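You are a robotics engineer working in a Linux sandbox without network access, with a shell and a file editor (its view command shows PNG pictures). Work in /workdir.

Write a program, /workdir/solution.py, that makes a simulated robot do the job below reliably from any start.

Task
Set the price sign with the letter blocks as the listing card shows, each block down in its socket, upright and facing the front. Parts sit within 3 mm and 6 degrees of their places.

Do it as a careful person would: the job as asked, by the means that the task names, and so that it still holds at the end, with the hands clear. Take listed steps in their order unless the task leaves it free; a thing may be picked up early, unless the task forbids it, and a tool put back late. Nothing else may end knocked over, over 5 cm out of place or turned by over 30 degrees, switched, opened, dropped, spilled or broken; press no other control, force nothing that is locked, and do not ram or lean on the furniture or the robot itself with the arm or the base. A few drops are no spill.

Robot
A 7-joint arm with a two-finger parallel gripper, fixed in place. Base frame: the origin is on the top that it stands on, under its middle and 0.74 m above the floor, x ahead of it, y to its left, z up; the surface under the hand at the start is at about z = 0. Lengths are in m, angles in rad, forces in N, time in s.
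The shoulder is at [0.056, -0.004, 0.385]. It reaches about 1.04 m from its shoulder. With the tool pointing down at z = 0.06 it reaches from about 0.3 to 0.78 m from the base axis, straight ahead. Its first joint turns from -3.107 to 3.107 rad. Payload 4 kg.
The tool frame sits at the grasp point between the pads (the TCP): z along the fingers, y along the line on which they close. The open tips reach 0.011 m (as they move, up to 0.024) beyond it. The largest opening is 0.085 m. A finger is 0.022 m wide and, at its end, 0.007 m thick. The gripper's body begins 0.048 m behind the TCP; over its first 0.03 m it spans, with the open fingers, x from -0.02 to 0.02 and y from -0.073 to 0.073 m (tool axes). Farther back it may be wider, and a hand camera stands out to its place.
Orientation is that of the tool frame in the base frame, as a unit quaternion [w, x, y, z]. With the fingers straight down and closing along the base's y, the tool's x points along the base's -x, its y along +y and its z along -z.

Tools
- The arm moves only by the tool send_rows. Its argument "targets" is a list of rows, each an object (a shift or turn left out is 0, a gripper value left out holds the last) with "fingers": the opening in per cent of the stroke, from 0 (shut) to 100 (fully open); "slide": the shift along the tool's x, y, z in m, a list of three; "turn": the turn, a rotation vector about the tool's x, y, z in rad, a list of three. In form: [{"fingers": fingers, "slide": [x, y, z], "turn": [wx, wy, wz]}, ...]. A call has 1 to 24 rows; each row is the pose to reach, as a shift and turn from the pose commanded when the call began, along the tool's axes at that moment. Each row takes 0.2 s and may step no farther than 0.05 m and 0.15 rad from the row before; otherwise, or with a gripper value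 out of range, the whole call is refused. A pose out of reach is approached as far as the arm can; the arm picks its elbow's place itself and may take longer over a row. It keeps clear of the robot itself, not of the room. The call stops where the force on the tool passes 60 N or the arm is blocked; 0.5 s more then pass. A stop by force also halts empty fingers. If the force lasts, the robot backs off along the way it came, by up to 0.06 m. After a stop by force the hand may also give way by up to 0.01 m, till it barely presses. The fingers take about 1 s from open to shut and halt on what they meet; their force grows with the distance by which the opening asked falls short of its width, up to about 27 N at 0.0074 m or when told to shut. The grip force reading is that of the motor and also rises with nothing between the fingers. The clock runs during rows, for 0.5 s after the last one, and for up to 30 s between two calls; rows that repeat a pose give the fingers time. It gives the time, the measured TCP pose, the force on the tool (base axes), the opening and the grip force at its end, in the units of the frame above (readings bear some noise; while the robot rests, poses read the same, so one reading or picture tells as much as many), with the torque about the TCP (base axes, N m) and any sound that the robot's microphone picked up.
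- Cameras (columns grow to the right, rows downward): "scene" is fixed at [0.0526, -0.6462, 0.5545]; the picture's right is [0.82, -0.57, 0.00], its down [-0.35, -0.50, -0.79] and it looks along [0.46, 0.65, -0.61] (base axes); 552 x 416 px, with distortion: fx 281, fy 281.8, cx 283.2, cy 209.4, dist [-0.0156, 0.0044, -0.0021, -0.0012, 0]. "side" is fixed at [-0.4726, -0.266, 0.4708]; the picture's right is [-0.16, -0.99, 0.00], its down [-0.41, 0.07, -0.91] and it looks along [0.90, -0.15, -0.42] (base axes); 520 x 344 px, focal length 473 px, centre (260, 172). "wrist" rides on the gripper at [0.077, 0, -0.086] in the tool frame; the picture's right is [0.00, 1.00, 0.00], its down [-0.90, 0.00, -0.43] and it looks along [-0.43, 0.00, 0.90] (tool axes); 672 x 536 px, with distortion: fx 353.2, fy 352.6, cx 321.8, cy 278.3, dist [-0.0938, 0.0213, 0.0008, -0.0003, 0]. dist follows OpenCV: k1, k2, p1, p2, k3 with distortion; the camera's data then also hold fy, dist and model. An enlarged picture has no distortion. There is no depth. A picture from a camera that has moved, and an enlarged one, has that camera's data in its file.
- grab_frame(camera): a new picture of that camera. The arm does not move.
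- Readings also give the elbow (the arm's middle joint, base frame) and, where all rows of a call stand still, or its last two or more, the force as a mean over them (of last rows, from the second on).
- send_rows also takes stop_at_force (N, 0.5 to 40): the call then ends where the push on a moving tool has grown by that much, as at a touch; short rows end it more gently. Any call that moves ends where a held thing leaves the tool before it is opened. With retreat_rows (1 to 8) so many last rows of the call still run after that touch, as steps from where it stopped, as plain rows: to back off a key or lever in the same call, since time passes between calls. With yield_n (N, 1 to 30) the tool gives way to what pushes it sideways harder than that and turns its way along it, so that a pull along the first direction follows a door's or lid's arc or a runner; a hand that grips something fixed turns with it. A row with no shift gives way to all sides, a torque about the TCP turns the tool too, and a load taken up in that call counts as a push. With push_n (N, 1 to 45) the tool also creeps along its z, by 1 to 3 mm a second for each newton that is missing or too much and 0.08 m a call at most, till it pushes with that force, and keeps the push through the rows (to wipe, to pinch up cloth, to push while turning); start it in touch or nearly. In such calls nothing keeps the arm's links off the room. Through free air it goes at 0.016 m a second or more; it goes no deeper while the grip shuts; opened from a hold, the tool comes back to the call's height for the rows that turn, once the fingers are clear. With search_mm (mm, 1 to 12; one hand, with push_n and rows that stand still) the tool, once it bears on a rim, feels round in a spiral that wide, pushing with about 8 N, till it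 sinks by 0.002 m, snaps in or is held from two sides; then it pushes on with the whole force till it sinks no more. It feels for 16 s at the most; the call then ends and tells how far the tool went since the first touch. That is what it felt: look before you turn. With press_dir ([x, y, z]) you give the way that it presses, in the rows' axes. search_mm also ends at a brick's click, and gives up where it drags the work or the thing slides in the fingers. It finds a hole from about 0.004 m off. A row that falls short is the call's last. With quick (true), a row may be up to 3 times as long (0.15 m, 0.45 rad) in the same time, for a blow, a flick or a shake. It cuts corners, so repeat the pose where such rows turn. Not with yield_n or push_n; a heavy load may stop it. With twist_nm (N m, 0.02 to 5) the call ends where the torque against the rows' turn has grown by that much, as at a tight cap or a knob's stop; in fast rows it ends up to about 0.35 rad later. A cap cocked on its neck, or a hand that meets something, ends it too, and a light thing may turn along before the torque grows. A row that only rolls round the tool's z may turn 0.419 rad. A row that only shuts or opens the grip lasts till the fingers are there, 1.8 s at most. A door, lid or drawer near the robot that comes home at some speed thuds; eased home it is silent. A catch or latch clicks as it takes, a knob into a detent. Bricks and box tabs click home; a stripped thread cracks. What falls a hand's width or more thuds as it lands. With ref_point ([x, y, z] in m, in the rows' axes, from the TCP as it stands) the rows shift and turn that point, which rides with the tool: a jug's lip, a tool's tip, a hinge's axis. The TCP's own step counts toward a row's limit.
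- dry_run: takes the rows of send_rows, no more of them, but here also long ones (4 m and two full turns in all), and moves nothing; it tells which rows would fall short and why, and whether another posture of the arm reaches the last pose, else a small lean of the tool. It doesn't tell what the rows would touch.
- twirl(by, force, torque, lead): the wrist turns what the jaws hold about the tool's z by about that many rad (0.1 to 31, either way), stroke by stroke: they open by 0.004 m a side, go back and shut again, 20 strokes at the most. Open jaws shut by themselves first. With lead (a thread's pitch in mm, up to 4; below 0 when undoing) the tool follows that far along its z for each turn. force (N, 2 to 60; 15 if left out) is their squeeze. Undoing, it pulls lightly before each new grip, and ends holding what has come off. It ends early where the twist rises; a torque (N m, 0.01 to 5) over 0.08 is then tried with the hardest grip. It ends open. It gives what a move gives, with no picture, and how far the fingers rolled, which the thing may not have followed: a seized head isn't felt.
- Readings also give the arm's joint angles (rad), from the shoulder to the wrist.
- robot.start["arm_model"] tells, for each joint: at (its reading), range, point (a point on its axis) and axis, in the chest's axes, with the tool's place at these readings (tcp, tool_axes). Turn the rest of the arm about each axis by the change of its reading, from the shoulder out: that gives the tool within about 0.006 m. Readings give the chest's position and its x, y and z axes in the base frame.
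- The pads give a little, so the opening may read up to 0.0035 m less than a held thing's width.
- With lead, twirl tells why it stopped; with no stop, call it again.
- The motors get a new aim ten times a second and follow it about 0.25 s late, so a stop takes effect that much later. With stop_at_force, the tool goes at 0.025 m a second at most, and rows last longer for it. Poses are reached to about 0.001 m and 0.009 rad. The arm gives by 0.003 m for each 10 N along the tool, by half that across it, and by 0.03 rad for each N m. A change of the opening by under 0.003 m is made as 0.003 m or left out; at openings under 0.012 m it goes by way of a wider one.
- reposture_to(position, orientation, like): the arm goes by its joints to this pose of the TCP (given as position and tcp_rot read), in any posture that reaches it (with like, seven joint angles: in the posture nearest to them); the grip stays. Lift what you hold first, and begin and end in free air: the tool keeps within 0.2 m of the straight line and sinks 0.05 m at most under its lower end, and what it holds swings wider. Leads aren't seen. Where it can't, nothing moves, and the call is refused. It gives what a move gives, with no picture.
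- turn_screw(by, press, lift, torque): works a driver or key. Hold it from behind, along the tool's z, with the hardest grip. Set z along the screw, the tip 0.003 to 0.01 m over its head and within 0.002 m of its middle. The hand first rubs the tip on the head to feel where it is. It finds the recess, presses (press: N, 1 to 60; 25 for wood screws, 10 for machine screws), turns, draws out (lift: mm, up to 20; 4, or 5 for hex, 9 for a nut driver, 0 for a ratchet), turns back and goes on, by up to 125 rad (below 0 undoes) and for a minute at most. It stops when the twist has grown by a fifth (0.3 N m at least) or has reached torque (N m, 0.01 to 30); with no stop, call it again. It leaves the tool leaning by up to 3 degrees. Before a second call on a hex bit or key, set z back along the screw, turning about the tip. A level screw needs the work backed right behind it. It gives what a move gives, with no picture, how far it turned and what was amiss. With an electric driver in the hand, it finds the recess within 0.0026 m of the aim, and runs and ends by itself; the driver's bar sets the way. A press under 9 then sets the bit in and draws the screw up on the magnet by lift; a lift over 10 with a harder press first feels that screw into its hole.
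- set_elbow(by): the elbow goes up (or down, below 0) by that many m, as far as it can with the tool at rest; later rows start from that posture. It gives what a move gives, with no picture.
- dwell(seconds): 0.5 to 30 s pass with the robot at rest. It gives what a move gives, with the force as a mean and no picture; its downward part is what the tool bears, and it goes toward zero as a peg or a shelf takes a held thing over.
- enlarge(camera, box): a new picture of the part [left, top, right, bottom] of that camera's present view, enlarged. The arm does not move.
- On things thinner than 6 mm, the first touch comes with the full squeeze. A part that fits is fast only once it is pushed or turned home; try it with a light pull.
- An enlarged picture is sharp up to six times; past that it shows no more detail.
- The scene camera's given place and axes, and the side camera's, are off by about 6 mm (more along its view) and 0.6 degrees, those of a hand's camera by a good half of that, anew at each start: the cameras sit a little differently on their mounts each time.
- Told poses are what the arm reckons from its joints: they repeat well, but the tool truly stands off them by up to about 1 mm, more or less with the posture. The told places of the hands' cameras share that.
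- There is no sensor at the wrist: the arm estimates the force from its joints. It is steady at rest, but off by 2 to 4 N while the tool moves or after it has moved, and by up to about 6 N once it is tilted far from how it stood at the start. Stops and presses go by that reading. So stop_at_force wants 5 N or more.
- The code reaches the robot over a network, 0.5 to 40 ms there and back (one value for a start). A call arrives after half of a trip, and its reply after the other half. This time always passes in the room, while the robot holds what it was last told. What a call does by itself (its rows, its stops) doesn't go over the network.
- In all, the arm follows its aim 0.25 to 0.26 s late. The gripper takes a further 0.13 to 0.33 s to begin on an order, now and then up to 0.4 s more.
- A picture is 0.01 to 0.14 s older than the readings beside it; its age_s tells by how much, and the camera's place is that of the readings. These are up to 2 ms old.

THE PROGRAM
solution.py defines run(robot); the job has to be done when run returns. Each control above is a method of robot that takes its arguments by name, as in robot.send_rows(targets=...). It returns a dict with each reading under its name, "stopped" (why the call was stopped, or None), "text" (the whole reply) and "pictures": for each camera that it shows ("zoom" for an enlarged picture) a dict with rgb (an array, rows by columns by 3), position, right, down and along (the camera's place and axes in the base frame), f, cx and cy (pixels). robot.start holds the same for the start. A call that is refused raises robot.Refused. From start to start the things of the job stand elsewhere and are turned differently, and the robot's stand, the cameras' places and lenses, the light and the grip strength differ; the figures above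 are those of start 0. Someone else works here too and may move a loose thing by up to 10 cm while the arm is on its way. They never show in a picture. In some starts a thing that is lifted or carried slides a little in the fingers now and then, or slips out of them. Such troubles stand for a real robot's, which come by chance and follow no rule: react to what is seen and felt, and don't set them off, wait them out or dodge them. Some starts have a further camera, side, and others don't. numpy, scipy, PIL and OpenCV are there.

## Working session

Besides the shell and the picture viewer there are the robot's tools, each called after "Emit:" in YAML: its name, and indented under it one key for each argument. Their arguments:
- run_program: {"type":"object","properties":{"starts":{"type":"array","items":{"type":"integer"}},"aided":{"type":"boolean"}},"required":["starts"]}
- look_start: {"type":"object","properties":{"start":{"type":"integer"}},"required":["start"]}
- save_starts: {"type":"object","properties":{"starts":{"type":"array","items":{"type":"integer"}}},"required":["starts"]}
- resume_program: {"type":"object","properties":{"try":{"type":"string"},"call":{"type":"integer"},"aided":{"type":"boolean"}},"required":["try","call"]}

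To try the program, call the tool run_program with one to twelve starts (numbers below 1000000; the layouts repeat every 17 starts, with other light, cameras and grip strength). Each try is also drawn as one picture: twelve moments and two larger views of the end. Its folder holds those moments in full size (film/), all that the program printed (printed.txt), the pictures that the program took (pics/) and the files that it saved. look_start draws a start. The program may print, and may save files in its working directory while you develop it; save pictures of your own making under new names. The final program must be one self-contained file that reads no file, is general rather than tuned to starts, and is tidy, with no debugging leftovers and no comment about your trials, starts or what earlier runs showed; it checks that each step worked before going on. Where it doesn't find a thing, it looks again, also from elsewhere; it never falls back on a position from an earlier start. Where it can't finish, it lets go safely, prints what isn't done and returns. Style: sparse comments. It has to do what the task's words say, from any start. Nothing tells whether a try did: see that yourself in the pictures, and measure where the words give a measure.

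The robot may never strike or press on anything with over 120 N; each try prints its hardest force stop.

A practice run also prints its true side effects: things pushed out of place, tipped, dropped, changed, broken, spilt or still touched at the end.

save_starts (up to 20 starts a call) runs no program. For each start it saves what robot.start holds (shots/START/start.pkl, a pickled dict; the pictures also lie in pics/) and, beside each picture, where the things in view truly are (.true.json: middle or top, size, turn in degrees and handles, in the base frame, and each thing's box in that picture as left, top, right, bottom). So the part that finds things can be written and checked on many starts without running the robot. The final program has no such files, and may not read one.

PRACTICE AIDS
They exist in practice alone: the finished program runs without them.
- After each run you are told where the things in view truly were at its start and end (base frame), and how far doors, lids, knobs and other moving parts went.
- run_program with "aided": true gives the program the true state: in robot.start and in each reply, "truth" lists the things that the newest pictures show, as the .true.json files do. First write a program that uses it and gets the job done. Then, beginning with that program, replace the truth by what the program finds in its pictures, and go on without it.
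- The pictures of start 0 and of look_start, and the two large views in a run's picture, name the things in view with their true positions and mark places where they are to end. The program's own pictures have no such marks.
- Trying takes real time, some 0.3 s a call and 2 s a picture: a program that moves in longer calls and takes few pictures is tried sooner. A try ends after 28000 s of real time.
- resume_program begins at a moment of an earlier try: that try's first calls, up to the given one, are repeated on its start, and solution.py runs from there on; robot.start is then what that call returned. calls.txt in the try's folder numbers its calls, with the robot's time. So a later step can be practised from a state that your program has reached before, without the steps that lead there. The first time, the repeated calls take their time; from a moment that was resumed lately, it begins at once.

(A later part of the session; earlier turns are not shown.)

View /workdir/runs/030_start34/film.png

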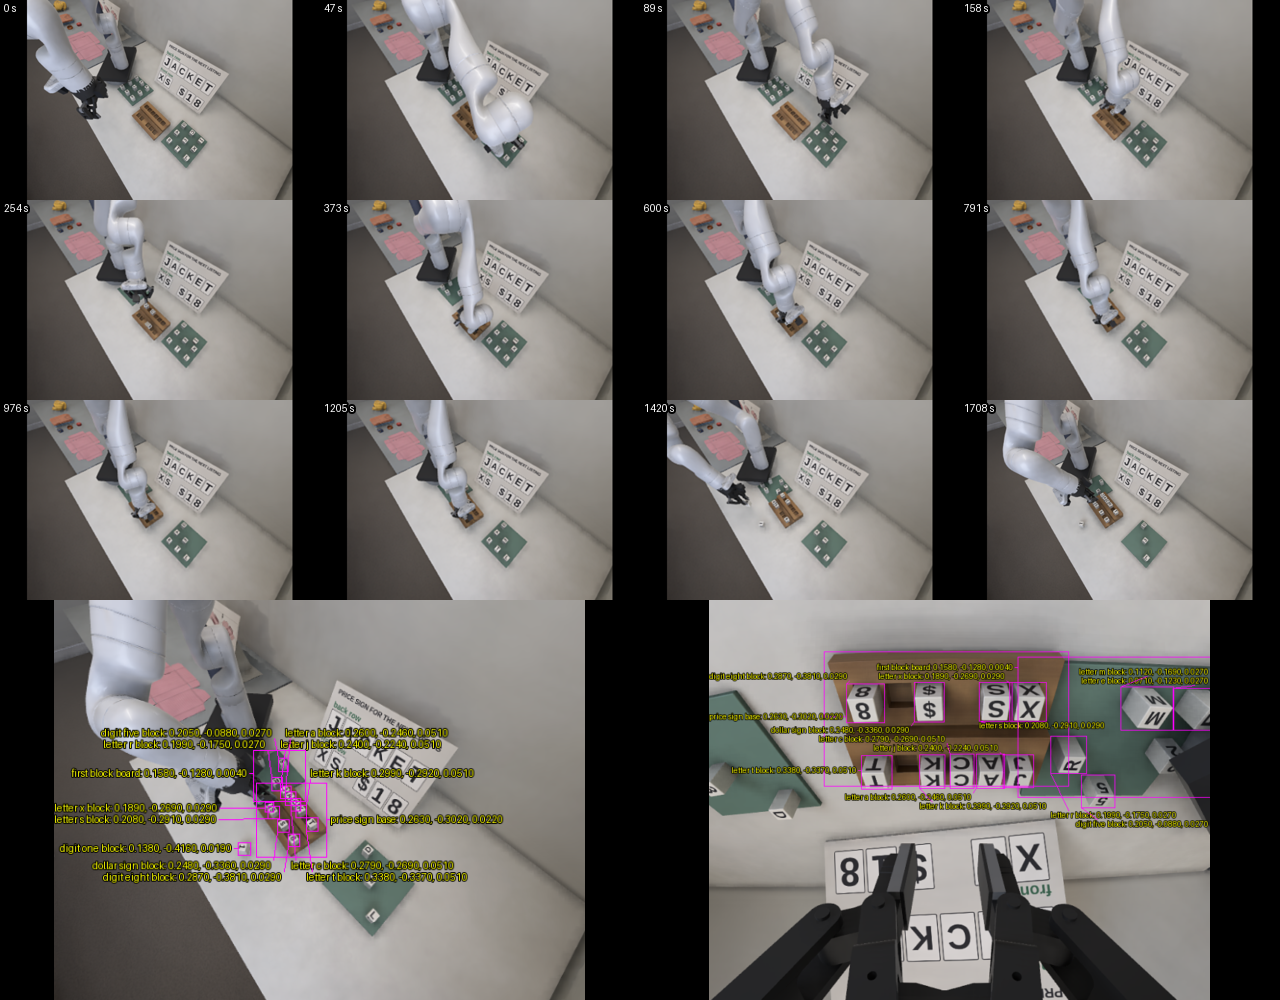

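```bash
cd /workdir; cat dev/tail.py
```

```text
# ---- development harness
import pickle, time, traceback
LOG = open('log.txt', 'w')
TXT = dict(zip(SOCKETS, 'JACKETXS$18'))
CLK = [0.0, 0, None]
def log(*a): print('%6.1f #%d' % (CLK[0], CLK[1]), *a, file=LOG, flush=True)
def mm(v): return np.round(np.asarray(v) * 1000, 1).tolist()
TXT.update({('spare', k): 'abcdefghijklmnopqrstuvwxyz'[(k - 11) % 26] for k in range(40)})
def bname(b): return ''.join(TXT[s] for s in TXT if b.shows(s)) or '?'
class Spy:
    def __init__(s, r): s.r = r; s.Refused = r.Refused; s.start = r.start
    def __getattr__(s, k):
        def f(**kw):
            try: r = getattr(s.r, k)(**kw)
            except s.r.Refused as e: log('REFUSED', k, str(e)[:200]); raise
            CLK[1] += 1; CLK[0] = r.get('clock', CLK[0])
            if r.get('truth') and r.get('pictures'): CLK[2] = r['truth']
            if k == 'dry_run':
                if 'fall short' in r['text']: log('DRY', r['text'][:260].replace('\n', ' '))
                return r
            if r.get('stopped'): log('STOP', r['stopped'].replace('stopped in row ', '').replace('the force on the tool changed by as much as was asked', 'touch').split(';')[0], 'F', r.get('wrist_force'), mm(r['position']))
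            for l in r['text'].split('\n'):
                if 'hardest' in l or 'sound' in l or 'heard' in l: log('TEXT', l[:150])
            if 'push_n' in kw: log('PUSH', kw.get('search_mm'), mm(r['position']), r.get('wrist_force'))
            q = r.get('joint angles')
            if q and (abs(q[2]) > 1.45 or abs(q[6]) > 2.9 or abs(q[4]) > 2): log('JOINTS', q)
            return r
        return f
def traced(cls, name, before=None, after=None):
    f = getattr(cls, name)
    def g(self, *a, **k):
        if before: log(name, before(self, *a, **k))
        try: r = f(self, *a, **k)
        except Stuck as e:
            if name in ('step', 'inspect', 'survey', 'put_aside'): log('STUCK', name, e)
            raise
        if after: log(name, '->', after(self, r, *a, **k))
        return r
    setattr(cls, name, g)
def true_near(p):
    if not CLK[2]: return None
    return min((t for t in CLK[2] if t['name'].endswith('block')), key=lambda t: norm(p - t['centre']), default=None)
def keep(job, name, view, **kw):
    pickle.dump(dict(pic=view.picture, mount=job.mount.copy(), hand=view.hand, tool=job.arm.tool, sign=job.sign, truth=CLK[2], glyphs=job.glyphs,
                     blocks=[b.T for b in job.blocks], **kw), open(f'{CLK[1]:03d}_{name}.pkl', 'wb'))
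_obs = Watch.observe
def observe(self, centre, half):
    old = list(self.blocks); oldT = [b.T for b in old]
    v = _obs(self, centre, half)
    gone = [b for b in old if b not in self.blocks]; new = [b for b in self.blocks if b not in old]
    if gone or new:
        log('observe', mm(centre), 'gone', [(bname(b), mm(b.T[:3, 3])) for b in gone], 'new',
            ' '.join('%s%s%s(%.0f,%.0f,%.0f)%.2f' % (bname(b), '' if b.sure else '~', '' if abs(b.T[2, 2]) > .9 else '_', *b.T[:3, 3] * 1e3, max(b.scores.values(), default=0)) for b in new))
    if gone or new or half > 0.1: keep(self, 'obs', v, centre=centre, half=half, before=oldT)
    return v
Watch.observe = observe
_mh = Job.measure_hold
def measure_hold(self, view=None):
    view = view or self.snap(corners(self.arm.tool @ self.in_hand, BLOCK + 0.012))
    old = self.in_hand; _mh(self, view); d = self.in_hand[:3, 3] - old[:3, 3]
    rot = turn_vector(self.in_hand[:3, :3] @ old[:3, :3].T); T = self.arm.tool @ self.in_hand; t = true_near(T[:3, 3])
    log('  hold d', mm(d), 'rot', mm(rot), 'SAME' if self.in_hand is old else '', '' if t is None else ('err', mm((T[:3, 3] - t['centre']) @ self.arm.tool[:3, :3]), t['tilt'], 'true', mm(carry(inv(self.arm.tool), t['centre']))))
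    if self.in_hand is old or norm(d) > 0.002 or norm(rot) > 0.05: keep(self, 'hold', view, held=old, found=self.in_hand, gp=self.glyph_print)
Job.measure_hold = measure_hold
_ex = Watch.examine
def examine(self, b, k):
    n = CLK[1]; was = bname(b); _ex(self, b, k)
    if CLK[1] > n: log('examine', TXT[k], was, mm(b.T[:3, 3]), '->', bname(b), b.sure, round(max(b.scores.values(), default=0), 2), b in self.blocks)
Watch.examine = examine
_fb = fit_block
def fit_block(view, T, blockers, reaches=(0.002, 0.001), freedom=LEVEL):
    if freedom is NEARLY_STILL and KEEP: keep(JOB[0], 'pre', view, T=T, blockers=blockers)
    return _fb(view, T, blockers, reaches, freedom)
KEEP = False
_tp = take_print
JOB = [None]
def take_print(view, T):
    t = true_near(T[:3, 3]); tool = JOB[0].arm.tool
    if t is not None: log('  pre', mm(carry(inv(tool), T[:3, 3])), 'true', mm(carry(inv(tool), t['centre'])), 'up', mm(tool[2, :3]))
    return _tp(view, T)
_ji = Job.__init__
def ji(self, robot): JOB[0] = self; _ji(self, robot)
Job.__init__ = ji
_ss = Watch.sign_stayed
def sign_stayed(self, view):
    old = self.sign
    if KEEP and self.held is not None: keep(self, 'aim', view, filled=[b.socket for b in self.blocks if b.socket], held=self.in_hand)
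    r = _ss(self, view)
    if not r or apart(old, self.sign)[0] > 0.0012: log('  sign', r, mm(self.sign[:3, 3] - old[:3, 3]), mm(heading(self.sign) - heading(old)))
    if not r: keep(self, 'sign', view)
    return r
Watch.sign_stayed = sign_stayed
traced(Job, 'step'); traced(Job, 'survey'); traced(Job, 'inspect', lambda s: ''); traced(Job, 'put_aside', lambda s: '')
traced(Watch, 'find_sign', None, lambda s, r: (mm(s.sign[:3, 3]), round(np.degrees(heading(s.sign)), 1), mm(s.mount[:3, 3])))
traced(Watch, 'find_sign_again', lambda s: '', lambda s, r: (mm(s.sign[:3, 3]), round(np.degrees(heading(s.sign)), 1)))
traced(Watch, 'search', lambda s, k, e: TXT[k], lambda s, r, k, e: r)
traced(Watch, 'examine', None, None)
traced(Watch, 'note_spares', None, lambda s, r: [(TXT[k], np.round(T[:2, 3] * 1e3).tolist()) for k, T in s.homes.items()])
traced(Watch, 'free_spot', None, lambda s, r: mm(r))
traced(Job, 'pick', lambda s, b, p: '%s %s c%.2f tilt %.0f>%.0f roll %.0f>%.0f w%.0f' % (bname(b), 'to %s %s' % (np.round(p.target[:3, 3] * 1e3).astype(int).tolist(), 'up' if upright(p.target) else 'LYING'), p.cost, np.degrees(np.arccos(-p.pick.tool[2, 2])), np.degrees(np.arccos(-p.put.tool[2, 2])), np.degrees(s.arm.roll(p.pick.tool)), np.degrees(s.arm.roll(p.put.tool)), p.grasp.width * 1e3))
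traced(Job, 'release', lambda s, T, o, k=None: 'off %s' % mm(((s.arm.tool @ s.in_hand)[:3, 3] - T[:3, 3]) @ s.sign[:3, :3]))
_run = run
def run(robot):
    t = time.time()
    try: _run(Spy(robot))
    except Exception: log(traceback.format_exc()); raise
    finally: log('END real %.0f' % (time.time() - t))
LIMIT = [1700]
_st = Job.step
def step(self, keys):
    if CLK[0] > LIMIT[0]: log('TIME LIMIT'); self.tries.update({k: 99 for k in keys}); return
    return _st(self, keys)
Job.step = step
_lb = leaning_block
def leaning_block(views, centre, half, solids, explained):
    T = _lb(views, centre, half, solids, explained)
    if T is not None:
        t = true_near(T[:3, 3]); log('  leaning', mm(T[:3, 3]), 'tilt', round(np.degrees(np.arccos(abs(T[2, 2])))), t and (t['name'], mm(T[:3, 3] - t['centre']), t['tilt']))
    return T
traced(Watch, "comb", lambda s, p, t, **k: (np.round(p[:2] * 1e3).tolist(), t, k))
_hi = Job.hindrances
def hindrances(self, b, n):
    for k in _hi(self, b, n): log('hindrance', n, TXT[k]); yield k
Job.hindrances = hindrances
_str = Room.straighten
def straighten(self):
    if not self.arm.twisted(): return
    q = self.arm.state['joint angles']; _str(self); log('STRAIGHTEN', q, '->', self.arm.state['joint angles'])
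Room.straighten = straighten
traced(Job, 'nudge_plan', None, lambda s, r, b: (bname(b), r and (bname(r[0]), mm(r[0].T[:3, 3]), mm(r[1]), 'lean', round(np.degrees(np.arccos(-r[2][2, 2]))), mm(r[2][:3, 3]))))
traced(Job, 'nudge', None, lambda s, r, b: (r, [(bname(x), mm(x.T[:3, 3]), round(np.degrees(heading(x.T))), upright(x.T)) for x in s.blocks if apart(x.T, b.T)[0] < 0.06]))
traced(Job, 'survey', None, lambda s, r: [(mm(b[:2]), mm(b[3:5]), round(np.degrees(np.arctan2(b[9], b[6])))) for b in s.boards])
_isd = is_down
def is_down(view, T, blockers):
    r = _isd(view, T, blockers)
    if not r: log('  NOT DOWN', mm(T[:3, 3]))
    return r
```

```bash
cd /workdir; grep -v "note_spares\|STOP [345]: touch\|hold d" runs/030_start34/log.txt | cut -c1-200 | awk '$1>945' | head -90; cat src/a_geom.py
```

```text
 948.8 #574 PUSH 5 [270.0, -368.8, 66.7] [0.3, -3.6, 7.3]
 951.9 #577   sign True [-1.9, 7.2, -0.0] 6.1
 955.8 #580   sign True [-5.3, 5.7, 0.0] -0.4
 957.6 #581 STOP 6: touch F [0.0, -2.9, -0.3] [274.1, -362.2, 74.2]
 959.5 #582 STOP 7: touch F [0.8, -1.9, 0.6] [274.1, -361.3, 73.2]
 964.2 #584 PUSH None [274.0, -361.8, 66.5] [1.0, -2.4, 8.3]
 965.7 #585 PUSH None [274.1, -361.7, 66.5] [1.1, -2.4, 8.4]
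 980.7 #597 STOP 6: touch F [0.4, -0.4, 0.2] [272.7, -361.2, 71.7]
 990.4 #604 STOP 6: touch F [0.5, -1.3, 0.2] [272.7, -361.7, 66.0]
 997.2 #609 STOP 7: touch F [0.1, -1.0, -0.3] [272.4, -361.3, 71.6]
1015.9 #611 PUSH 6 [278.1, -358.7, 66.0] [-2.4, 1.1, 9.4]
1018.9 #614   sign True [3.3, 2.6, 0.0] 1.2
1027.8 #620 STOP 6: touch F [-0.1, -1.4, 0.2] [274.8, -357.3, 64.9]
1030.9 #621 PUSH None [275.0, -357.5, 64.9] [-1.3, 0.7, 9.9]
1032.4 #622 PUSH None [275.1, -357.6, 64.9] [-0.7, 0.8, 9.0]
1047.5 #635 STOP 6: touch F [0.6, -1.0, 0.8] [275.2, -357.0, 64.7]
1079.9 #648 PUSH 7 [276.2, -354.0, 64.5] [-2.1, -7.3, 9.5]
1082.0 #649 STUCK step the block did not go into its socket
1082.0 #649 put_aside 
1084.6 #652 free_spot -> [140.6, -409.5, -0.0]
1092.2 #656 release off [0.1, -0.5, 1.7]
1095.0 #660 pick 1 to [273, -354, 29] up c0.34 tilt 0>0 roll -14>10 w24
1101.6 #665   pre [-0.1, 0.3, 26.0] true [0.7, 1.4, 26.0] up [-0.1, -2.8, -1000.0]
1106.9 #669   sign True [1.7, 1.8, -0.0] 15.4
1119.0 #676 PUSH None [277.9, -355.1, 66.2] [-1.0, 1.3, 8.9]
1120.5 #677 PUSH None [277.9, -355.2, 66.2] [-1.0, 1.4, 8.9]
1161.3 #703 PUSH 4 [275.1, -364.9, 66.7] [6.3, -0.7, 7.7]
1164.3 #706   sign True [-2.6, -5.1, -0.1] -44.7
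1176.1 #713 PUSH None [272.6, -361.1, 65.7] [-0.2, 1.7, 9.0]
1177.6 #714 PUSH None [272.6, -361.1, 65.7] [-0.2, 1.7, 8.9]
1215.7 #740 STOP 3: it sank and bears again, or is held from two sides F [-3.6, -3.3, 1.6] [269.5, -361.0, 65.2]
1215.7 #740 PUSH 5 [269.5, -361.0, 65.2] [-3.6, -3.3, 1.6]
1218.7 #743   sign True [-4.0, -0.5, -0.0] 11.7
1230.2 #750 PUSH None [268.5, -361.2, 65.1] [0.4, 1.2, 10.0]
1231.7 #751 PUSH None [268.6, -361.3, 65.1] [0.2, 0.1, 7.7]
1278.9 #777 PUSH 6 [272.0, -357.2, 64.6] [-0.1, -5.6, 9.2]
1282.0 #780   sign True [2.7, 2.0, 0.2] 20.4
1293.5 #787 PUSH None [272.4, -359.0, 65.0] [-2.0, 1.4, 10.6]
1295.0 #788 PUSH None [272.4, -359.0, 65.0] [-1.9, 1.5, 10.6]
1325.3 #813 STOP 6: touch F [-0.3, -2.1, 0.4] [273.0, -357.9, 64.7]
1333.0 #814 STOP 3: it sank and bears again, or is held from two sides F [1.0, -1.1, 1.6] [269.2, -360.0, 64.5]
1333.0 #814 PUSH 7 [269.2, -360.0, 64.5] [1.0, -1.1, 1.6]
1335.2 #815 STUCK step the block did not go into its socket
1335.2 #815 put_aside 
1337.6 #818 free_spot -> [138.4, -411.4, -0.0]
1345.1 #822 STOP 6: touch F [0.8, -1.1, 2.2] [138.4, -411.1, 44.4]
1345.1 #822 release off [-0.4, 0.6, 1.5]
1348.0 #826 pick 8 to [290, -378, 29] up c0.34 tilt 0>0 roll 9>10 w24
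1355.6 #831   pre [-0.0, 0.2, 25.6] true [1.1, 1.3, 25.8] up [0.0, 0.0, -1000.0]
1361.4 #835   sign True [-2.1, -1.9, -0.0] -10.6
1370.4 #841 STOP 9: touch F [-1.1, 0.8, 0.9] [286.9, -379.8, 54.7]
1370.4 #841 release off [-0.3, 0.2, 0.1]
1373.2 #844 observe [287.1, -379.7, 29.0] gone [('$', [248.3, -334.6, 28.9])] new ?~(256,-346,41)0.24
1373.2 #844 search $
1373.2 #844 comb ([297.0, -407.0], True, {})
1375.3 #847 observe [297.3, -407.4, 48.0] gone [('?', [256.1, -346.2, 41.2])] new ?~(249,-335,29)0.00 ?~(268,-358,29)0.79
1378.6 #850 observe [297.3, -407.4, 48.0] gone [('?', [248.9, -335.3, 29.3]), ('?', [268.4, -358.1, 29.3])] new 
1385.1 #854   leaning [251.2, -338.3, 32.1] tilt 66 ('dollar sign block', [1.2, 0.7, 0.1], 67)
1385.1 #854 search -> True
1400.8 #857 examine $ S$ [250.7, -338.7, 32.0] -> $ True 0.99 True
1403.7 #860 free_spot -> [57.1, -320.7, 0.0]
1403.7 #861 pick $ to [57, -321, 19] up c2.94 tilt 43>23 roll 9>108 w24
1413.1 #866   pre [-3.5, -0.2, 33.8] true [-4.4, 1.5, 33.7] up [-679.4, -42.9, -732.5]
1425.6 #872 release off [0.6, 0.0, 1.6]
1428.4 #876 pick $ to [249, -335, 29] up c0.32 tilt 0>0 roll -4>-79 w24
1436.8 #881   pre [-0.7, 0.2, 25.7] true [-0.1, 1.2, 26.0] up [2.8, -0.1, -1000.0]
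1450.7 #890 STOP 9: touch F [-0.5, -0.6, 2.1] [247.6, -335.5, 55.0]
1450.7 #890 release off [0.0, -0.3, 0.8]
1453.5 #894 pick K to [300, -291, 51] up c0.43 tilt 8>8 roll -5>1 w24
1457.8 #896 observe [252.9, -140.5, 27.0] gone [('b', [210.4, -185.2, 27.0]), ('c', [207.4, -95.9, 27.0]), ('K', [252.9, -140.5, 27.0])] new K(245,-133,27)1.00 c(205,-86,27)1.00
1457.8 #896 STUCK step the block is no longer where it was
1457.8 #896 search b
1457.8 #896 comb ([210.0, -185.0], True, {})
1463.1 #899   sign True [-2.4, -0.8, 0.3] 2.6
1463.1 #899 observe [210.4, -185.2, 48.0] gone [('a', [123.0, -187.3, 27.0]), ('E', [78.1, -144.5, 27.0]), ('g', [119.0, -97.9, 27.0])] new b(199,-174,27)1.00 a(112,-168,27)1.00
1466.3 #900 STRAIGHTEN [0.403, 0.419, 1.162, 2.405, -0.407, 0.625, -1.389] -> [-0.122, 0.264, 0.44, 2.388, 0.059, 0.564, -1.958]
1470.1 #903 observe [210.4, -185.2, 48.0] gone [] new ?~(121,-79,27)0.71
1475.6 #906 search -> True
1475.6 #906 search E
1475.6 #906 comb ([78.0, -145.0], True, {})
1491.0 #913 observe [78.1, -144.5, 48.0] gone [] new ?~(72,-123,27)0.00
1519.6 #927 examine E ? [71.4, -122.3, 27.0] -> E True 1.0 True
1519.6 #927 search -> True
1519.6 #928 pick K to [298, -292, 51] up c0.49 tilt 8>8 roll -9>1 w24
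1523.5 #930 observe [246.2, -136.3, 27.0] gone [('b', [199.4, -176.7, 27.0])] new b(198,-173,27)1.00
1527.6 #933   pre [0.8, 0.1, 25.7] true [1.3, 0.9, 26.1] up [-133.1, 0.2, -991.1]
1533.0 #937   sign True [1.1, 1.3, -0.2] 1.9
1540.5 #942 STOP 9: touch F [-0.8, -0.9, 1.4] [300.5, -292.3, 76.4]
1540.5 #942 release off [-0.0, -0.1, -0.3]
1543.3 #946 pick A to [260, -245, 51] up c0.00 tilt 0>0 roll 5>1 w24
"""Sets the price sign: reads the listing card, finds the letter blocks and seats each in its socket."""
import copy
import functools
import itertools
from collections import Counter, namedtuple

import cv2
import numpy as np
from scipy.spatial.transform import Rotation

EX, EY, UP = np.eye(3)

# Part sizes in m. Blocks and sign have x to the right, y to the back and z up.
BLOCK = np.array([0.012, 0.012, 0.019])
BLOCK_ROUNDING = 0.0012
BOARD_TOP = 0.008
SIGN = np.array([0.105, 0.068])
ROW_Y = {"back": 0.034, "front": -0.034}
ROW_TOP = {"back": 0.044, "front": 0.022}
PITCH = 0.030
RIM = 0.01265
SOCKET_DEPTH = 0.012
SOCKETS = [("back", c) for c in range(6)] + [("front", c) for c in (0, 1, 3, 4, 5)]
CARD = np.array([0.42, 0.305])
CARD_LEAN = np.radians(30)
CELL_PITCH = 0.0642
CELL_UP = {"back": 0.1815, "front": 0.061}

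STROKE = 0.085
CAMERA = np.array([0.077, 0.0, -0.086])
FINGERS_DOWN = np.diag([1.0, -1.0, -1.0])


class Stuck(Exception):
    """A step could not be done."""


# ---------------------------------------------------------------- geometry

def norm(v):
    return np.linalg.norm(v, axis=-1)


def unit(v):
    return v / np.maximum(norm(v), 1e-12)[..., None]


def wrap(angle):
    return (angle + np.pi) % (2 * np.pi) - np.pi


def turn(vector):
    return cv2.Rodrigues(np.asarray(vector, float))[0]


def turn_vector(R):
    return Rotation.from_matrix(R).as_rotvec()


def pose(p=(0, 0, 0), R=None):
    T = np.eye(4)
    T[:3, 3] = p
    if R is not None:
        T[:3, :3] = R
    return T


def inv(T):
    return pose(-T[:3, :3].T @ T[:3, 3], T[:3, :3].T)


def carry(T, points):
    return np.asarray(points) @ T[:3, :3].T + T[:3, 3]


def shifted(T, by):
    return pose(T[:3, 3] + by, T[:3, :3])


def apart(A, B):
    return norm(A[:3, 3] - B[:3, 3]), norm(turn_vector(A[:3, :3].T @ B[:3, :3]))


def upright(T):
    return T[2, 2] > 0.99


def heading(T):
    return np.arctan2(T[1, 0], T[0, 0])


def box(centre, half, R=None):
    """A set of boxes is an array of rows: centre, half sizes, axes."""
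    return np.concatenate([centre, half, (np.eye(3) if R is None else R).ravel()])[None]


def span(x, y, z):
    ends = np.array([x, y, z], float)
    return box(ends.mean(1), np.abs(ends[:, 1] - ends[:, 0]) / 2)


def drum(x, y, radius, z, n=4):
    half = [radius, radius * np.tan(np.pi / 2 / n), abs(z[1] - z[0]) / 2]
    return joined(box([x, y, np.mean(z)], half, turn(UP * np.pi * k / n)) for k in range(n))


def joined(sets):
    return np.concatenate([np.zeros((0, 15)), *sets])


def placed(boxes, T):
    axes = T[:3, :3] @ boxes[:, 6:].reshape(-1, 3, 3)
    return np.hstack([carry(T, boxes[:, :3]), boxes[:, 3:6], axes.reshape(-1, 9)])


def block_box(T):
    return box(T[:3, 3], BLOCK, T[:3, :3])


def corners(T, half):
    return carry(T, np.array(list(itertools.product((-1, 1), repeat=3))) * half)


def underside(T):
    return T[2, 3] - np.abs(T[2, :3]) @ BLOCK


def clearance(a, b, most=0.02):
    """Least gap between two sets of boxes by separating axes; below 0 they overlap."""
    Ra, Rb = a[:, 6:].reshape(-1, 3, 3), b[:, 6:].reshape(-1, 3, 3)
    local = np.einsum("nmi,mik->nmk", a[:, None, :3] - b[None, :, :3], Rb)
    rough = norm(np.maximum(np.abs(local) - b[None, :, 3:6], 0)) - norm(a[:, 3:6])[:, None]
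    i, j = np.nonzero(rough < most)
    if not len(i):
        return most
    A, B = Ra[i].transpose(0, 2, 1), Rb[j].transpose(0, 2, 1)
    axes = unit(np.concatenate([A, B, np.cross(A[:, :, None], B[:, None]).reshape(-1, 9, 3)], 1))
    gaps = (np.abs(axes @ (a[i, :3] - b[j, :3])[:, :, None])
            - np.abs(axes @ Ra[i]) @ a[i, 3:6, None] - np.abs(axes @ Rb[j]) @ b[j, 3:6, None])[..., 0]
    gaps[norm(axes) < 0.5] = -np.inf
    return min(most, gaps.max(1).min())


def hidden(eye, points, boxes, grow=0.0):
    """Which points lie behind or inside one of the boxes."""
    R, half = boxes[:, 6:].reshape(-1, 3, 3), boxes[:, 3:6] + grow
    origin = np.einsum("mi,mik->mk", eye - boxes[:, :3], R)
    way = np.einsum("ni,mik->nmk", points - eye, R) + 1e-12
    t0, t1 = (-half - origin) / way, (half - origin) / way
    enter, leave = np.minimum(t0, t1).max(2), np.maximum(t0, t1).min(2)
    return ((enter < leave) & (enter > 0) & (enter < 1)).any(1)


def tip_reach(opening):
    return np.sqrt(0.0572 ** 2 - (opening / 2 - 0.0055) ** 2) - 0.0326


HAND_BODY = joined([
    span((-0.02, 0.02), (-0.03, 0.03), (-0.048, -0.07)),
    span((-0.02, 0.02), (-0.055, 0.055), (-0.062, -0.103)),
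    drum(0, 0, 0.04, (-0.103, -0.33)),
    span((-0.056, -0.03), (-0.014, 0.014), (-0.084, -0.123)),
    span((0.03, 0.079), (-0.049, 0.049), (-0.139, -0.169)),
    span((0.035, 0.07), (-0.006, 0.006), (-0.103, -0.128)),
    box([0.082, 0, -0.1], [0.013, 0.015, 0.013], turn(EY * -0.445))])

STAND = joined([
    span((-0.087, 0.121), (-0.128, 0.216), (0.064, 0.101)),
    drum(0, 0, 0.115, (0, 0.064), 8),
    drum(0.06, 0, 0.05, (0.1, 0.45)),
    drum(-0.05, 0.17, 0.045, (0.1, 1.0))])


@functools.lru_cache(maxsize=64)
def hand_boxes(opening):
    h, tip = opening / 2, tip_reach(opening)
    low, high = np.array([0, h + 0.023, tip - 0.049]), np.array([0, 0.061, tip - 0.097])
    link = high - low
    finger = joined([
        span((-0.011, 0.011), (h, h + 0.007), (tip - 0.04, tip)),
        span((-0.008, 0.008), (h + 0.007, h + 0.0135), (tip - 0.04, tip - 0.006)),
        span((-0.014, 0.014), (h, h + 0.018), (tip - 0.056, tip - 0.038)),
        box((low + high) / 2, [0.015, 0.007, norm(link) / 2 + 0.007],
            turn(EX * np.arctan2(link[1], -link[2]))),
        span((-0.02, 0.02), (h - 0.012, h + 0.012), (tip - 0.057, -0.07))])
    return joined([HAND_BODY, finger, placed(finger, pose(R=turn(UP * np.pi)))])


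NOTHING = joined([])
SIGN_BOXES = joined([span((-SIGN[0], SIGN[0]), (0, SIGN[1]), (0, ROW_TOP["back"])),
                     span((-SIGN[0], SIGN[0]), (-SIGN[1], 0), (0, ROW_TOP["front"]))])


def socket_mouth(socket):
    row, column = socket
    return np.array([(column - 2.5) * PITCH, ROW_Y[row], ROW_TOP[row]])


def seat(sign, socket):
    return sign @ pose(socket_mouth(socket) + UP * (BLOCK[2] - SOCKET_DEPTH))
```

```bash
cd /workdir; cat src/f_watch.py; grep -n "def is_down" -A32 src/*.py; cat dev/mont.py dev/t_seat2.py
```

```text
# ---------------------------------------------------------------- keeping track of things

class Watch(Room):
    """Finds the sign, the card and the blocks, and follows them when they move."""

    def __init__(self, robot):
        super().__init__(robot)
        self.glyphs = {}
        self.homes = {}
        self.last_seen = {}
        self.unsearched = {}

    def toward(self, x, y):
        """A side to look from, in the sign's axes."""
        return self.sign[:3, :3] @ np.array([x, y, 1.0])

    def on_sign(self, block):
        return (np.abs(carry(inv(self.sign), block.T[:3, 3])[:2]) < SIGN).all()

    def occupant(self, socket):
        return next((b for b in self.blocks if b.socket == socket), None)

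    def goal(self, key):
        return self.homes[key] if key in self.homes else seat(self.sign, key)

    def is_set(self, key):
        block = self.block_for(key) if key in self.homes else self.occupant(key)
        if block is None or not block.sure or not block.shows(key):
            return False
        distance, angle = apart(block.T, self.goal(key))
        return distance < 0.04 and angle < 0.4 and upright(block.T)

    def block_for(self, key):
        free = [b for b in self.blocks if b.shows(key) and (b.socket in (None, key) or not self.is_set(b.socket))]
        return max(free, key=lambda b: b.scores[key], default=None)

    def note_spares(self):
        """Remembers the blocks that the sign doesn't need, to set them up again should one be knocked."""
        known = [self.block_for(key) for key in self.glyphs]
        for block in self.blocks:
            standing = upright(block.T) and not self.on_sign(block)
            glyph = standing and block not in known and len(block.sights) > 1 and block.label(LABELS[0])[1]
            if glyph:
                key = ("spare", len(self.last_seen))
                self.glyphs[key], self.homes[key], self.last_seen[key] = glyph, block.T, block.T[:3, 3]
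                block.scores, block.sure = {key: 1.0}, True

    def drop_phantoms(self):
        """With every block accounted for, a nameless one that lies, or is on the sign, is a trick of the light."""
        known = [self.block_for(key) for key in self.glyphs]
        if self.homes and None not in known:
            self.blocks = [b for b in self.blocks if b in known or (upright(b.T) and not self.on_sign(b))]

    def sign_model(self):
        return sign_edges([b.socket for b in self.blocks if b.socket])

    def move_sign(self, T):
        for block in filter(self.on_sign, self.blocks):
            block.T = T @ inv(self.sign) @ block.T
        self.sign = T

    def swung_to(self, point):
        """The hand at that point with its last joint as it is."""
        arm = self.arm
        swing = arm.bearing(point) - arm.bearing(arm.aim[:3, 3])
        return arm.into_reach(pose(point, turn(UP * swing) @ arm.aim[:3, :3]))

    def rough_sign(self):
        """Where the sign may be: by the pictures from where the hand is, then with the hand swung to either side."""
        arm = self.arm
        ahead = arm.aim[:3, 3]
        for camera in sorted(self.robot.start["pictures"], key=("scene", "wrist", "side").index):
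            yield from wooden_places(View(self.robot.grab_frame(camera=camera)["pictures"][camera]), ahead)
        for swing in (0, -0.5, 0.5):
            spot = arm.shoulder * [1, 1, 0] + turn(UP * (arm.bearing(ahead) + swing)) @ [0.3, 0, 0.42]
            arm.follow(arm.line(arm.aim, self.swung_to(spot)))
            yield from wooden_places(self.snap(), spot)

    def sight_in(self):
        """Looks at the sign from three sides to learn how the hand's camera truly sits."""
        model, views, seen = sign_edges(), [], []
        self.card = placed(span((-1, 1), (0.18, 1), (0, 2)), self.sign)
        for yaw, back in ((np.pi / 2, 0.15), (0, 0), (-np.pi / 2, -0.5)):
            if self.go_look(self.sign[:3, 3] + UP * 0.045, 0.23, self.toward(0, back), heading(self.sign) + yaw):
                view = self.snap(corners(shifted(self.sign, UP * 0.022), [0.125, 0.09, 0.022]))
                T = sign_near(view, model, [self.sign])
                if T is not None:
                    views.append(view)
                    seen.append(T)
        if len(views) < 2:
            return False
        self.sign = calibrate(views, seen, model, self.sign, self.mount)
        return all(fit([view], model, self.sign, [0.001], NOTHING)[1] > 0.75 for view in views)

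    def find_sign(self):
        arm = self.arm
        arm.follow(arm.line(arm.aim, shifted(arm.aim, UP * (0.37 - arm.aim[2, 3]))), STROKE)
        for place in self.rough_sign():
            if 0.25 < norm(place[:2, 3]) < 0.8:
                arm.follow(arm.line(arm.aim, self.swung_to(place[:3, 3] + UP * 0.35)))
                arm.unwind()
                for _ in range(3):
                    self.mount[:] = np.eye(4)
                    self.sign = spot_sign(self.snap(), place[:3, 3], sign_edges())
                    if self.sign is None:
                        break
                    if self.sight_in():
                        return
                    self.go_look(self.sign[:3, 3] + UP * 0.045, 0.38)
        raise Stuck("the sign was not found")

    def find_sign_again(self):
        self.go(self.arm.line(self.arm.aim, self.arm.into_reach(shifted(self.arm.aim, UP * 0.06))))
        for distance, x, y in ((0.36, 0, 0), (0.42, 0, -0.4), (0.42, 0.3, 0), (0.42, -0.3, 0)):
            if self.go_look(self.sign[:3, 3] + UP * 0.045, distance, self.toward(x, y)):
                found = spot_sign(self.snap(), self.sign[:3, 3], self.sign_model())
                if found is not None:
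                    return self.move_sign(found)
        raise Stuck("the sign was not found again")

    def sign_stayed(self, view):
        """Refines the sign's pose where the view shows enough of it; False if it isn't there."""
        model, blockers = self.sign_model(), joined(block_box(b.T) for b in self.blocks if not b.socket)
        level = shifted(self.sign, -UP * self.sign[2, 3])
        T, share, count = fit([view], model, level, (0.003, 0.0015, 0.001), blockers, NEARLY_STILL)
        if count < 40:
            return True
        if share < 0.8:
            far = fit([view], model, level, (0.01, 0.006, 0.003, 0.0015, 0.001), blockers)
            T, share, _ = far if far[1] > share + 0.1 else (T, share, count)
        if share > 0.62:
            self.move_sign(T)
        return share > 0.62

    def read_listing(self):
        for x, distance in ((0, 0.45), (0, 0.55), (-0.15, 0.5), (0.15, 0.5)):
            if self.go_look(carry(self.sign, [x, 0.26, 0.11]), distance, self.toward(0, -1.25),
                            heading(self.sign) - np.pi / 2):
                card = find_card(self.snap(), self.sign @ pose(EY * 0.2))
                if card is not None:
                    cells = np.concatenate([corners(card @ cell(s), [0.04, 0.05, 0]) for s in SOCKETS])
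                    glyphs = read_card(self.snap(cells), card)
                    if glyphs:
                        self.glyphs, self.card = glyphs, card_boxes(card)
                        return
        raise Stuck("the listing card could not be read")

    def survey(self):
        """Finds the boards from high up and looks over each, from above and from the front."""
        self.go_look(self.sign[:3, 3] + UP * 0.045, 0.45, self.toward(0, -0.2), heading(self.sign) - np.pi / 2)
        found = patches(self.snap(), is_green, self.sign[:3, 3] + UP * BOARD_TOP, 0.6, 0.003)
        self.boards = joined(box(T[:3, 3], [*(half + 0.003), BOARD_TOP], T[:3, :3])
                             for area, T, half in found if area > 0.008)
        for board, side in itertools.product(self.boards, (UP, self.toward(0, -0.5))):
            self.look_over(board[:3], side)

    def look_over(self, place, side=UP):
        target = np.array([*place[:2], 0.048])
        return self.observe(target, 0.12) if self.go_look(target, 0.26, side, but=self.blocks) else None

    def observe(self, centre, half):
        """Brings what is known round a place up to date with a new picture."""
        view = self.snap(corners(pose([*centre[:2], 0.04]), [half, half, 0.04]))
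        at_sign = norm((centre - self.sign[:3, 3])[:2]) < 0.13
        if at_sign and not self.sign_stayed(view):
            self.find_sign_again()
            raise Stuck("the sign has been moved")

        def off_centre(T):
            return norm((T[:3, 3] - centre)[:2])

        doubtful = []
        for block in [b for b in self.blocks if off_centre(b.T) < 1.42 * half and (at_sign or not b.socket)]:
            T, share = fit_block(view, block.T, self.solids(block), (0.003, 0.002, 0.001)[bool(block.socket):])
            if share is None:
                continue
            still = apart(T, block.T)[0] < 0.0025 + 0.02 * off_centre(block.T)
            if share < CLEARLY or (block.socket and not still):
                self.blocks.remove(block)
                if share > HARDLY and still and (block.scores or len(block.sights) > 1):
                    doubtful.append(block)
            elif not block.socket:
                block.T = T
        self.blocks += [b for b in doubtful if b.socket]
        for socket in SOCKETS:
            T = seat(self.sign, socket)
            if at_sign and off_centre(T) < 1.42 * half and clearance(block_box(T), self.block_boxes()) > -0.002:
                found = block_at(view, T, self.solids())
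                if found is not None and apart(found, T)[0] < 0.002:
                    self.blocks.append(Block(T, socket))
        self.blocks += map(Block, spot_blocks(view, centre, half, self.sign, joined([self.solids(), self.card])))
        self.blocks += [b for b in doubtful if not b.socket and clearance(block_box(b.T), self.block_boxes()) > -0.002]
        for block in [b for b in self.blocks if off_centre(b.T) < 1.42 * half]:
            if not block.sure:
                block.read(view, self.solids(block), self.glyphs)
            self.last_seen.update({key: block.T[:3, 3] for key in self.glyphs if block.shows(key)})
        return view

    def examine(self, block, key):
        """Looks at a block from its corners until its way round is clear, or that it isn't the one sought."""
        block.examined.add(key)
        level = max(block.T[:3, :3].T, key=lambda axis: norm(axis[:2]))
        sides = [turn(UP * (k + 0.5) * np.pi / 2) @ level + UP * 1.1 for k in range(4)]
        sides.sort(key=lambda side: -side @ self.toward(0, -1))
        for side in (sides[k] for k in (0, 3, 1, 2)):
            if block.sure or block not in self.blocks or block.scores.get(key, 1) < 0.8:
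                return
            if self.go_look(block.T[:3, 3], 0.22, side, but=[block], leeway=0.55):
                self.observe(block.T[:3, 3], 0.06)

    def comb(self, place, thorough, recentre=True):
        """Looks at a place from three sides and keeps the new blocks that all views agree on, however they lean."""
        known = list(self.blocks)
        views = [self.look_over(place)]
        if not thorough and all(b in known for b in self.blocks):
            return
        views += [self.look_over(place, self.toward(x, -0.3)) for x in (0.6, -0.6)]
        views = [view for view in views if view]
        doubtful = [b for b in self.blocks
                    if b not in known and agreement(views, b.T, self.solids(b), 0.0022)[0] < CLEARLY]
        self.blocks = [b for b in self.blocks if b not in doubtful]
        for _ in range(2 * (len(views) > 1)):
            T = leaning_block(views, place, 0.11, self.solids(), joined([STAND, self.card, self.block_boxes()]))
            if T is None:
                break
            block = Block(T)
            for view in views:
                block.read(view, self.solids(), self.glyphs)
            self.blocks.append(block)
        for block in doubtful if recentre else ():
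            if clearance(block_box(block.T), self.block_boxes()) > -0.002:
                self.comb(block.T[:3, 3], True, recentre=False)

    def search(self, key, everywhere):
        """Looks ever farther from where a block was last seen, going on where it was interrupted."""
        start = self.last_seen.get(key, self.sign[:3, 3])
        tiles = [carry(self.sign, [x, y, 0]) for x in np.arange(-3, 4) * 0.16 for y in (-0.32, -0.2, -0.04, 0.12)]
        tiles.sort(key=lambda p: norm((p - start)[:2]))
        glances = [(p, False) for p in tiles[:6]]
        stares = [(p, True) for p in (tiles if everywhere else tiles[:3])]
        looks = self.unsearched.setdefault(key, [(start, True), *glances, *stares])
        while looks and not self.block_for(key):
            self.comb(*looks.pop(0))
            for block in sorted(self.blocks, key=lambda b: norm(b.T[:3, 3] - start)):
                if not self.block_for(key) and key not in block.examined:
                    self.examine(block, key)
            for block in self.blocks:
                # A fallen block that hides its glyphs is taken for the lost one until it has been moved and read.
                if not (self.block_for(key) or upright(block.T) or any(map(block.shows, self.glyphs))):
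                    block.scores = {key: 1.0}
        del self.unsearched[key]
        return self.block_for(key) is not None

    def free_spot(self):
        """A bare place on the table before the sign."""
        spots = [carry(self.sign, [x, y, 0]) * [1, 1, 0] for y in (-0.14, -0.17, -0.2)
                 for x in (0, -0.04, 0.04, -0.08, 0.08, -0.12, 0.12)]
        things = joined([self.card, self.boards, self.solids()])
        spots = [(p, gap) for p in spots if (gap := clearance(box(p, [0.02, 0.02, 0.1]), things, 0.05)) > 0.02]
        for x in (0, 0.4, -0.4):
            if spots and self.go_look(carry(self.sign, [0, -0.17, 0.045]), 0.28, self.toward(x, 0)):
                view = self.snap()
                costs = [roughness(view, p, 0.04) + 3 * (0.05 - gap) + 0.002 * k for k, (p, gap) in enumerate(spots)]
                if min(costs) < 0.3:
                    return spots[np.argmin(costs)][0]
        raise Stuck("no free place to set a block down")


src/bb_read.py:330:def is_down(view, T, blockers):
src/bb_read.py-331-    """Whether a slanted view shows a block upright at the bottom of its socket, rather than some way up."""
src/bb_read.py-332-    fits = [fit_block(view, shifted(T, UP * 0.004 * k), blockers, freedom=UP_OR_DOWN) for k in range(4)]
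src/bb_read.py-333-    found, share = max(fits, key=lambda f: f[1] or 0)
src/bb_read.py-334-    return (share or 0) > CLEARLY and found[2, 3] - T[2, 3] < 0.0025
src/bb_read.py-335-
src/bb_read.py-336-
src/bb_read.py-337-def spot_blocks(view, centre, half, sign, known):
src/bb_read.py-338-    """Poses of the blocks that the view shows besides the known things."""
src/bb_read.py-339-    found = []
src/bb_read.py-340-    for lying, tops in ((False, (0.043, 0.056, 0.075)), (True, (0.027, 0.046, 0.068))):
src/bb_read.py-341-        size = BLOCK[0] if lying else BLOCK[2]
src/bb_read.py-342-        for height in tops:
src/bb_read.py-343-            for top, angle, _ in top_faces(view, centre, half, height, lying, 24):
src/bb_read.py-344-                if hidden(view.eye, top[None] - UP * 0.002, known)[0]:
src/bb_read.py-345-                    continue
src/bb_read.py-346-                for ground in (0.0, BOARD_TOP, *ROW_TOP.values()):
src/bb_read.py-347-                    at = view.eye + (top - view.eye) * (ground + 2 * size - view.eye[2]) / (top[2] - view.eye[2])
src/bb_read.py-348-                    if abs(at[2] - height) < 0.012 and ground in support(view, at, sign):
src/bb_read.py-349-                        T = pose(at - UP * size, turn(UP * angle) @ (LYING if lying else np.eye(3)))
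src/bb_read.py-350-                        found.append(fit_block(view, T, known))
src/bb_read.py-351-    chosen = []
src/bb_read.py-352-    for T, _ in sorted((f for f in found if f[1] and f[1] > HARDLY), key=lambda f: -f[1]):
src/bb_read.py-353-        taken = joined([known, *map(block_box, chosen)])
src/bb_read.py-354-        if clearance(block_box(T), taken) > -0.002 and not hidden(view.eye, T[None, :3, 3], taken)[0]:
src/bb_read.py-355-            T = block_at(view, T, taken, reaches=(0.001, 0.001))
src/bb_read.py-356-            if T is not None:
src/bb_read.py-357-                chosen.append(T)
src/bb_read.py-358-    return chosen
src/bb_read.py-359-
src/bb_read.py-360-
src/bb_read.py-361-# ---------------------------------------------------------------- blocks that lean
src/bb_read.py-362-
import sys,pickle,cv2,numpy as np,glob,os
def mont(ims,cols,labels=None):
    h=max(i.shape[0] for i in ims);w=max(i.shape[1] for i in ims)
    rows=(len(ims)+cols-1)//cols
    out=np.zeros((h*rows,w*cols,3),np.uint8)
    for k,i in enumerate(ims):
        if i.ndim==2: i=np.dstack([i]*3)
        r,c=divmod(k,cols); out[r*h:r*h+i.shape[0],c*w:c*w+i.shape[1]]=i
        if labels: cv2.putText(out,str(labels[k]),(c*w+3,r*h+14),0,0.5,(255,255,0),1)
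    return out
def save(p,im): cv2.imwrite(p,im[...,::-1] if im.ndim==3 else im)
if __name__=='__main__':
    ss=sorted(int(os.path.basename(d)) for d in glob.glob('shots/*'))
    S={s:pickle.load(open(f'shots/{s}/start.pkl','rb')) for s in ss}
    for s in ss: print(s,list(S[s]['pictures']),S[s]['position'],S[s]['tcp_rot'],S[s]['pictures']['scene']['position'],S[s]['pictures']['wrist']['f'],S[s]['pictures']['wrist']['rgb'].shape,S[s]['pictures']['scene']['rgb'].shape)
    for cam in['scene','wrist']:
        for k in range(0,len(ss),6):
            save(f'view/m_{cam}_{k//6}.png',mont([S[s]['pictures'][cam]['rgb'] for s in ss[k:k+6]],3,ss[k:k+6]))
from t_seat import *
FR=np.array([0.0003,0.0003,0.004,1e-6,1e-6,0.02])
res={dz:[] for dz in (0,2,3,4,6,8,12)}
for d,D in last_obs():
    v=View(D['pic'],D['mount'],D['hand']); sign=D['sign']
    S=[s for s in SOCKETS if any(apart(T,seat(sign,s))[0]<.003 for T in D['blocks'])]
    for s in S:
        sol=joined([placed(SIGN_BOXES,sign)]+[block_box(seat(sign,o)) for o in S if o!=s])
        for dz in res:
            T0=shifted(seat(sign,s),-UP*dz/1e3)
            c=[]
            for h in (0,0.004,0.008):
                T,sh=fit_block(v,shifted(T0,UP*h),sol,(0.002,0.001),FR); c.append((sh or 0,1e3*(T[2,3]-T0[2,3])))
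            res[dz].append((d[5:],TXT[s],c))
pickle.dump(res,open('/tmp/seat.pkl','wb'))
for dz,r in res.items():
    first=np.array([c[0] for _,_,c in r]); best=np.array([max(c) for _,_,c in r])
    print(dz,len(r),'first: share',np.percentile(first[:,0],[1,10,50,90,99]).round(2),'h',np.percentile(first[:,1],[1,50,99]).round(1),'pass',np.mean((first[:,0]>.68)&(first[:,1]<2)).round(3),
      '| best h',np.percentile(best[:,1],[1,50,99]).round(1),'pass',np.mean((best[:,0]>.68)&(best[:,1]<2)).round(3))
print([(d,t,np.round(max(c),2).tolist()) for d,t,c in res[0] if not(max(c)[0]>.68 and max(c)[1]<2)])
```

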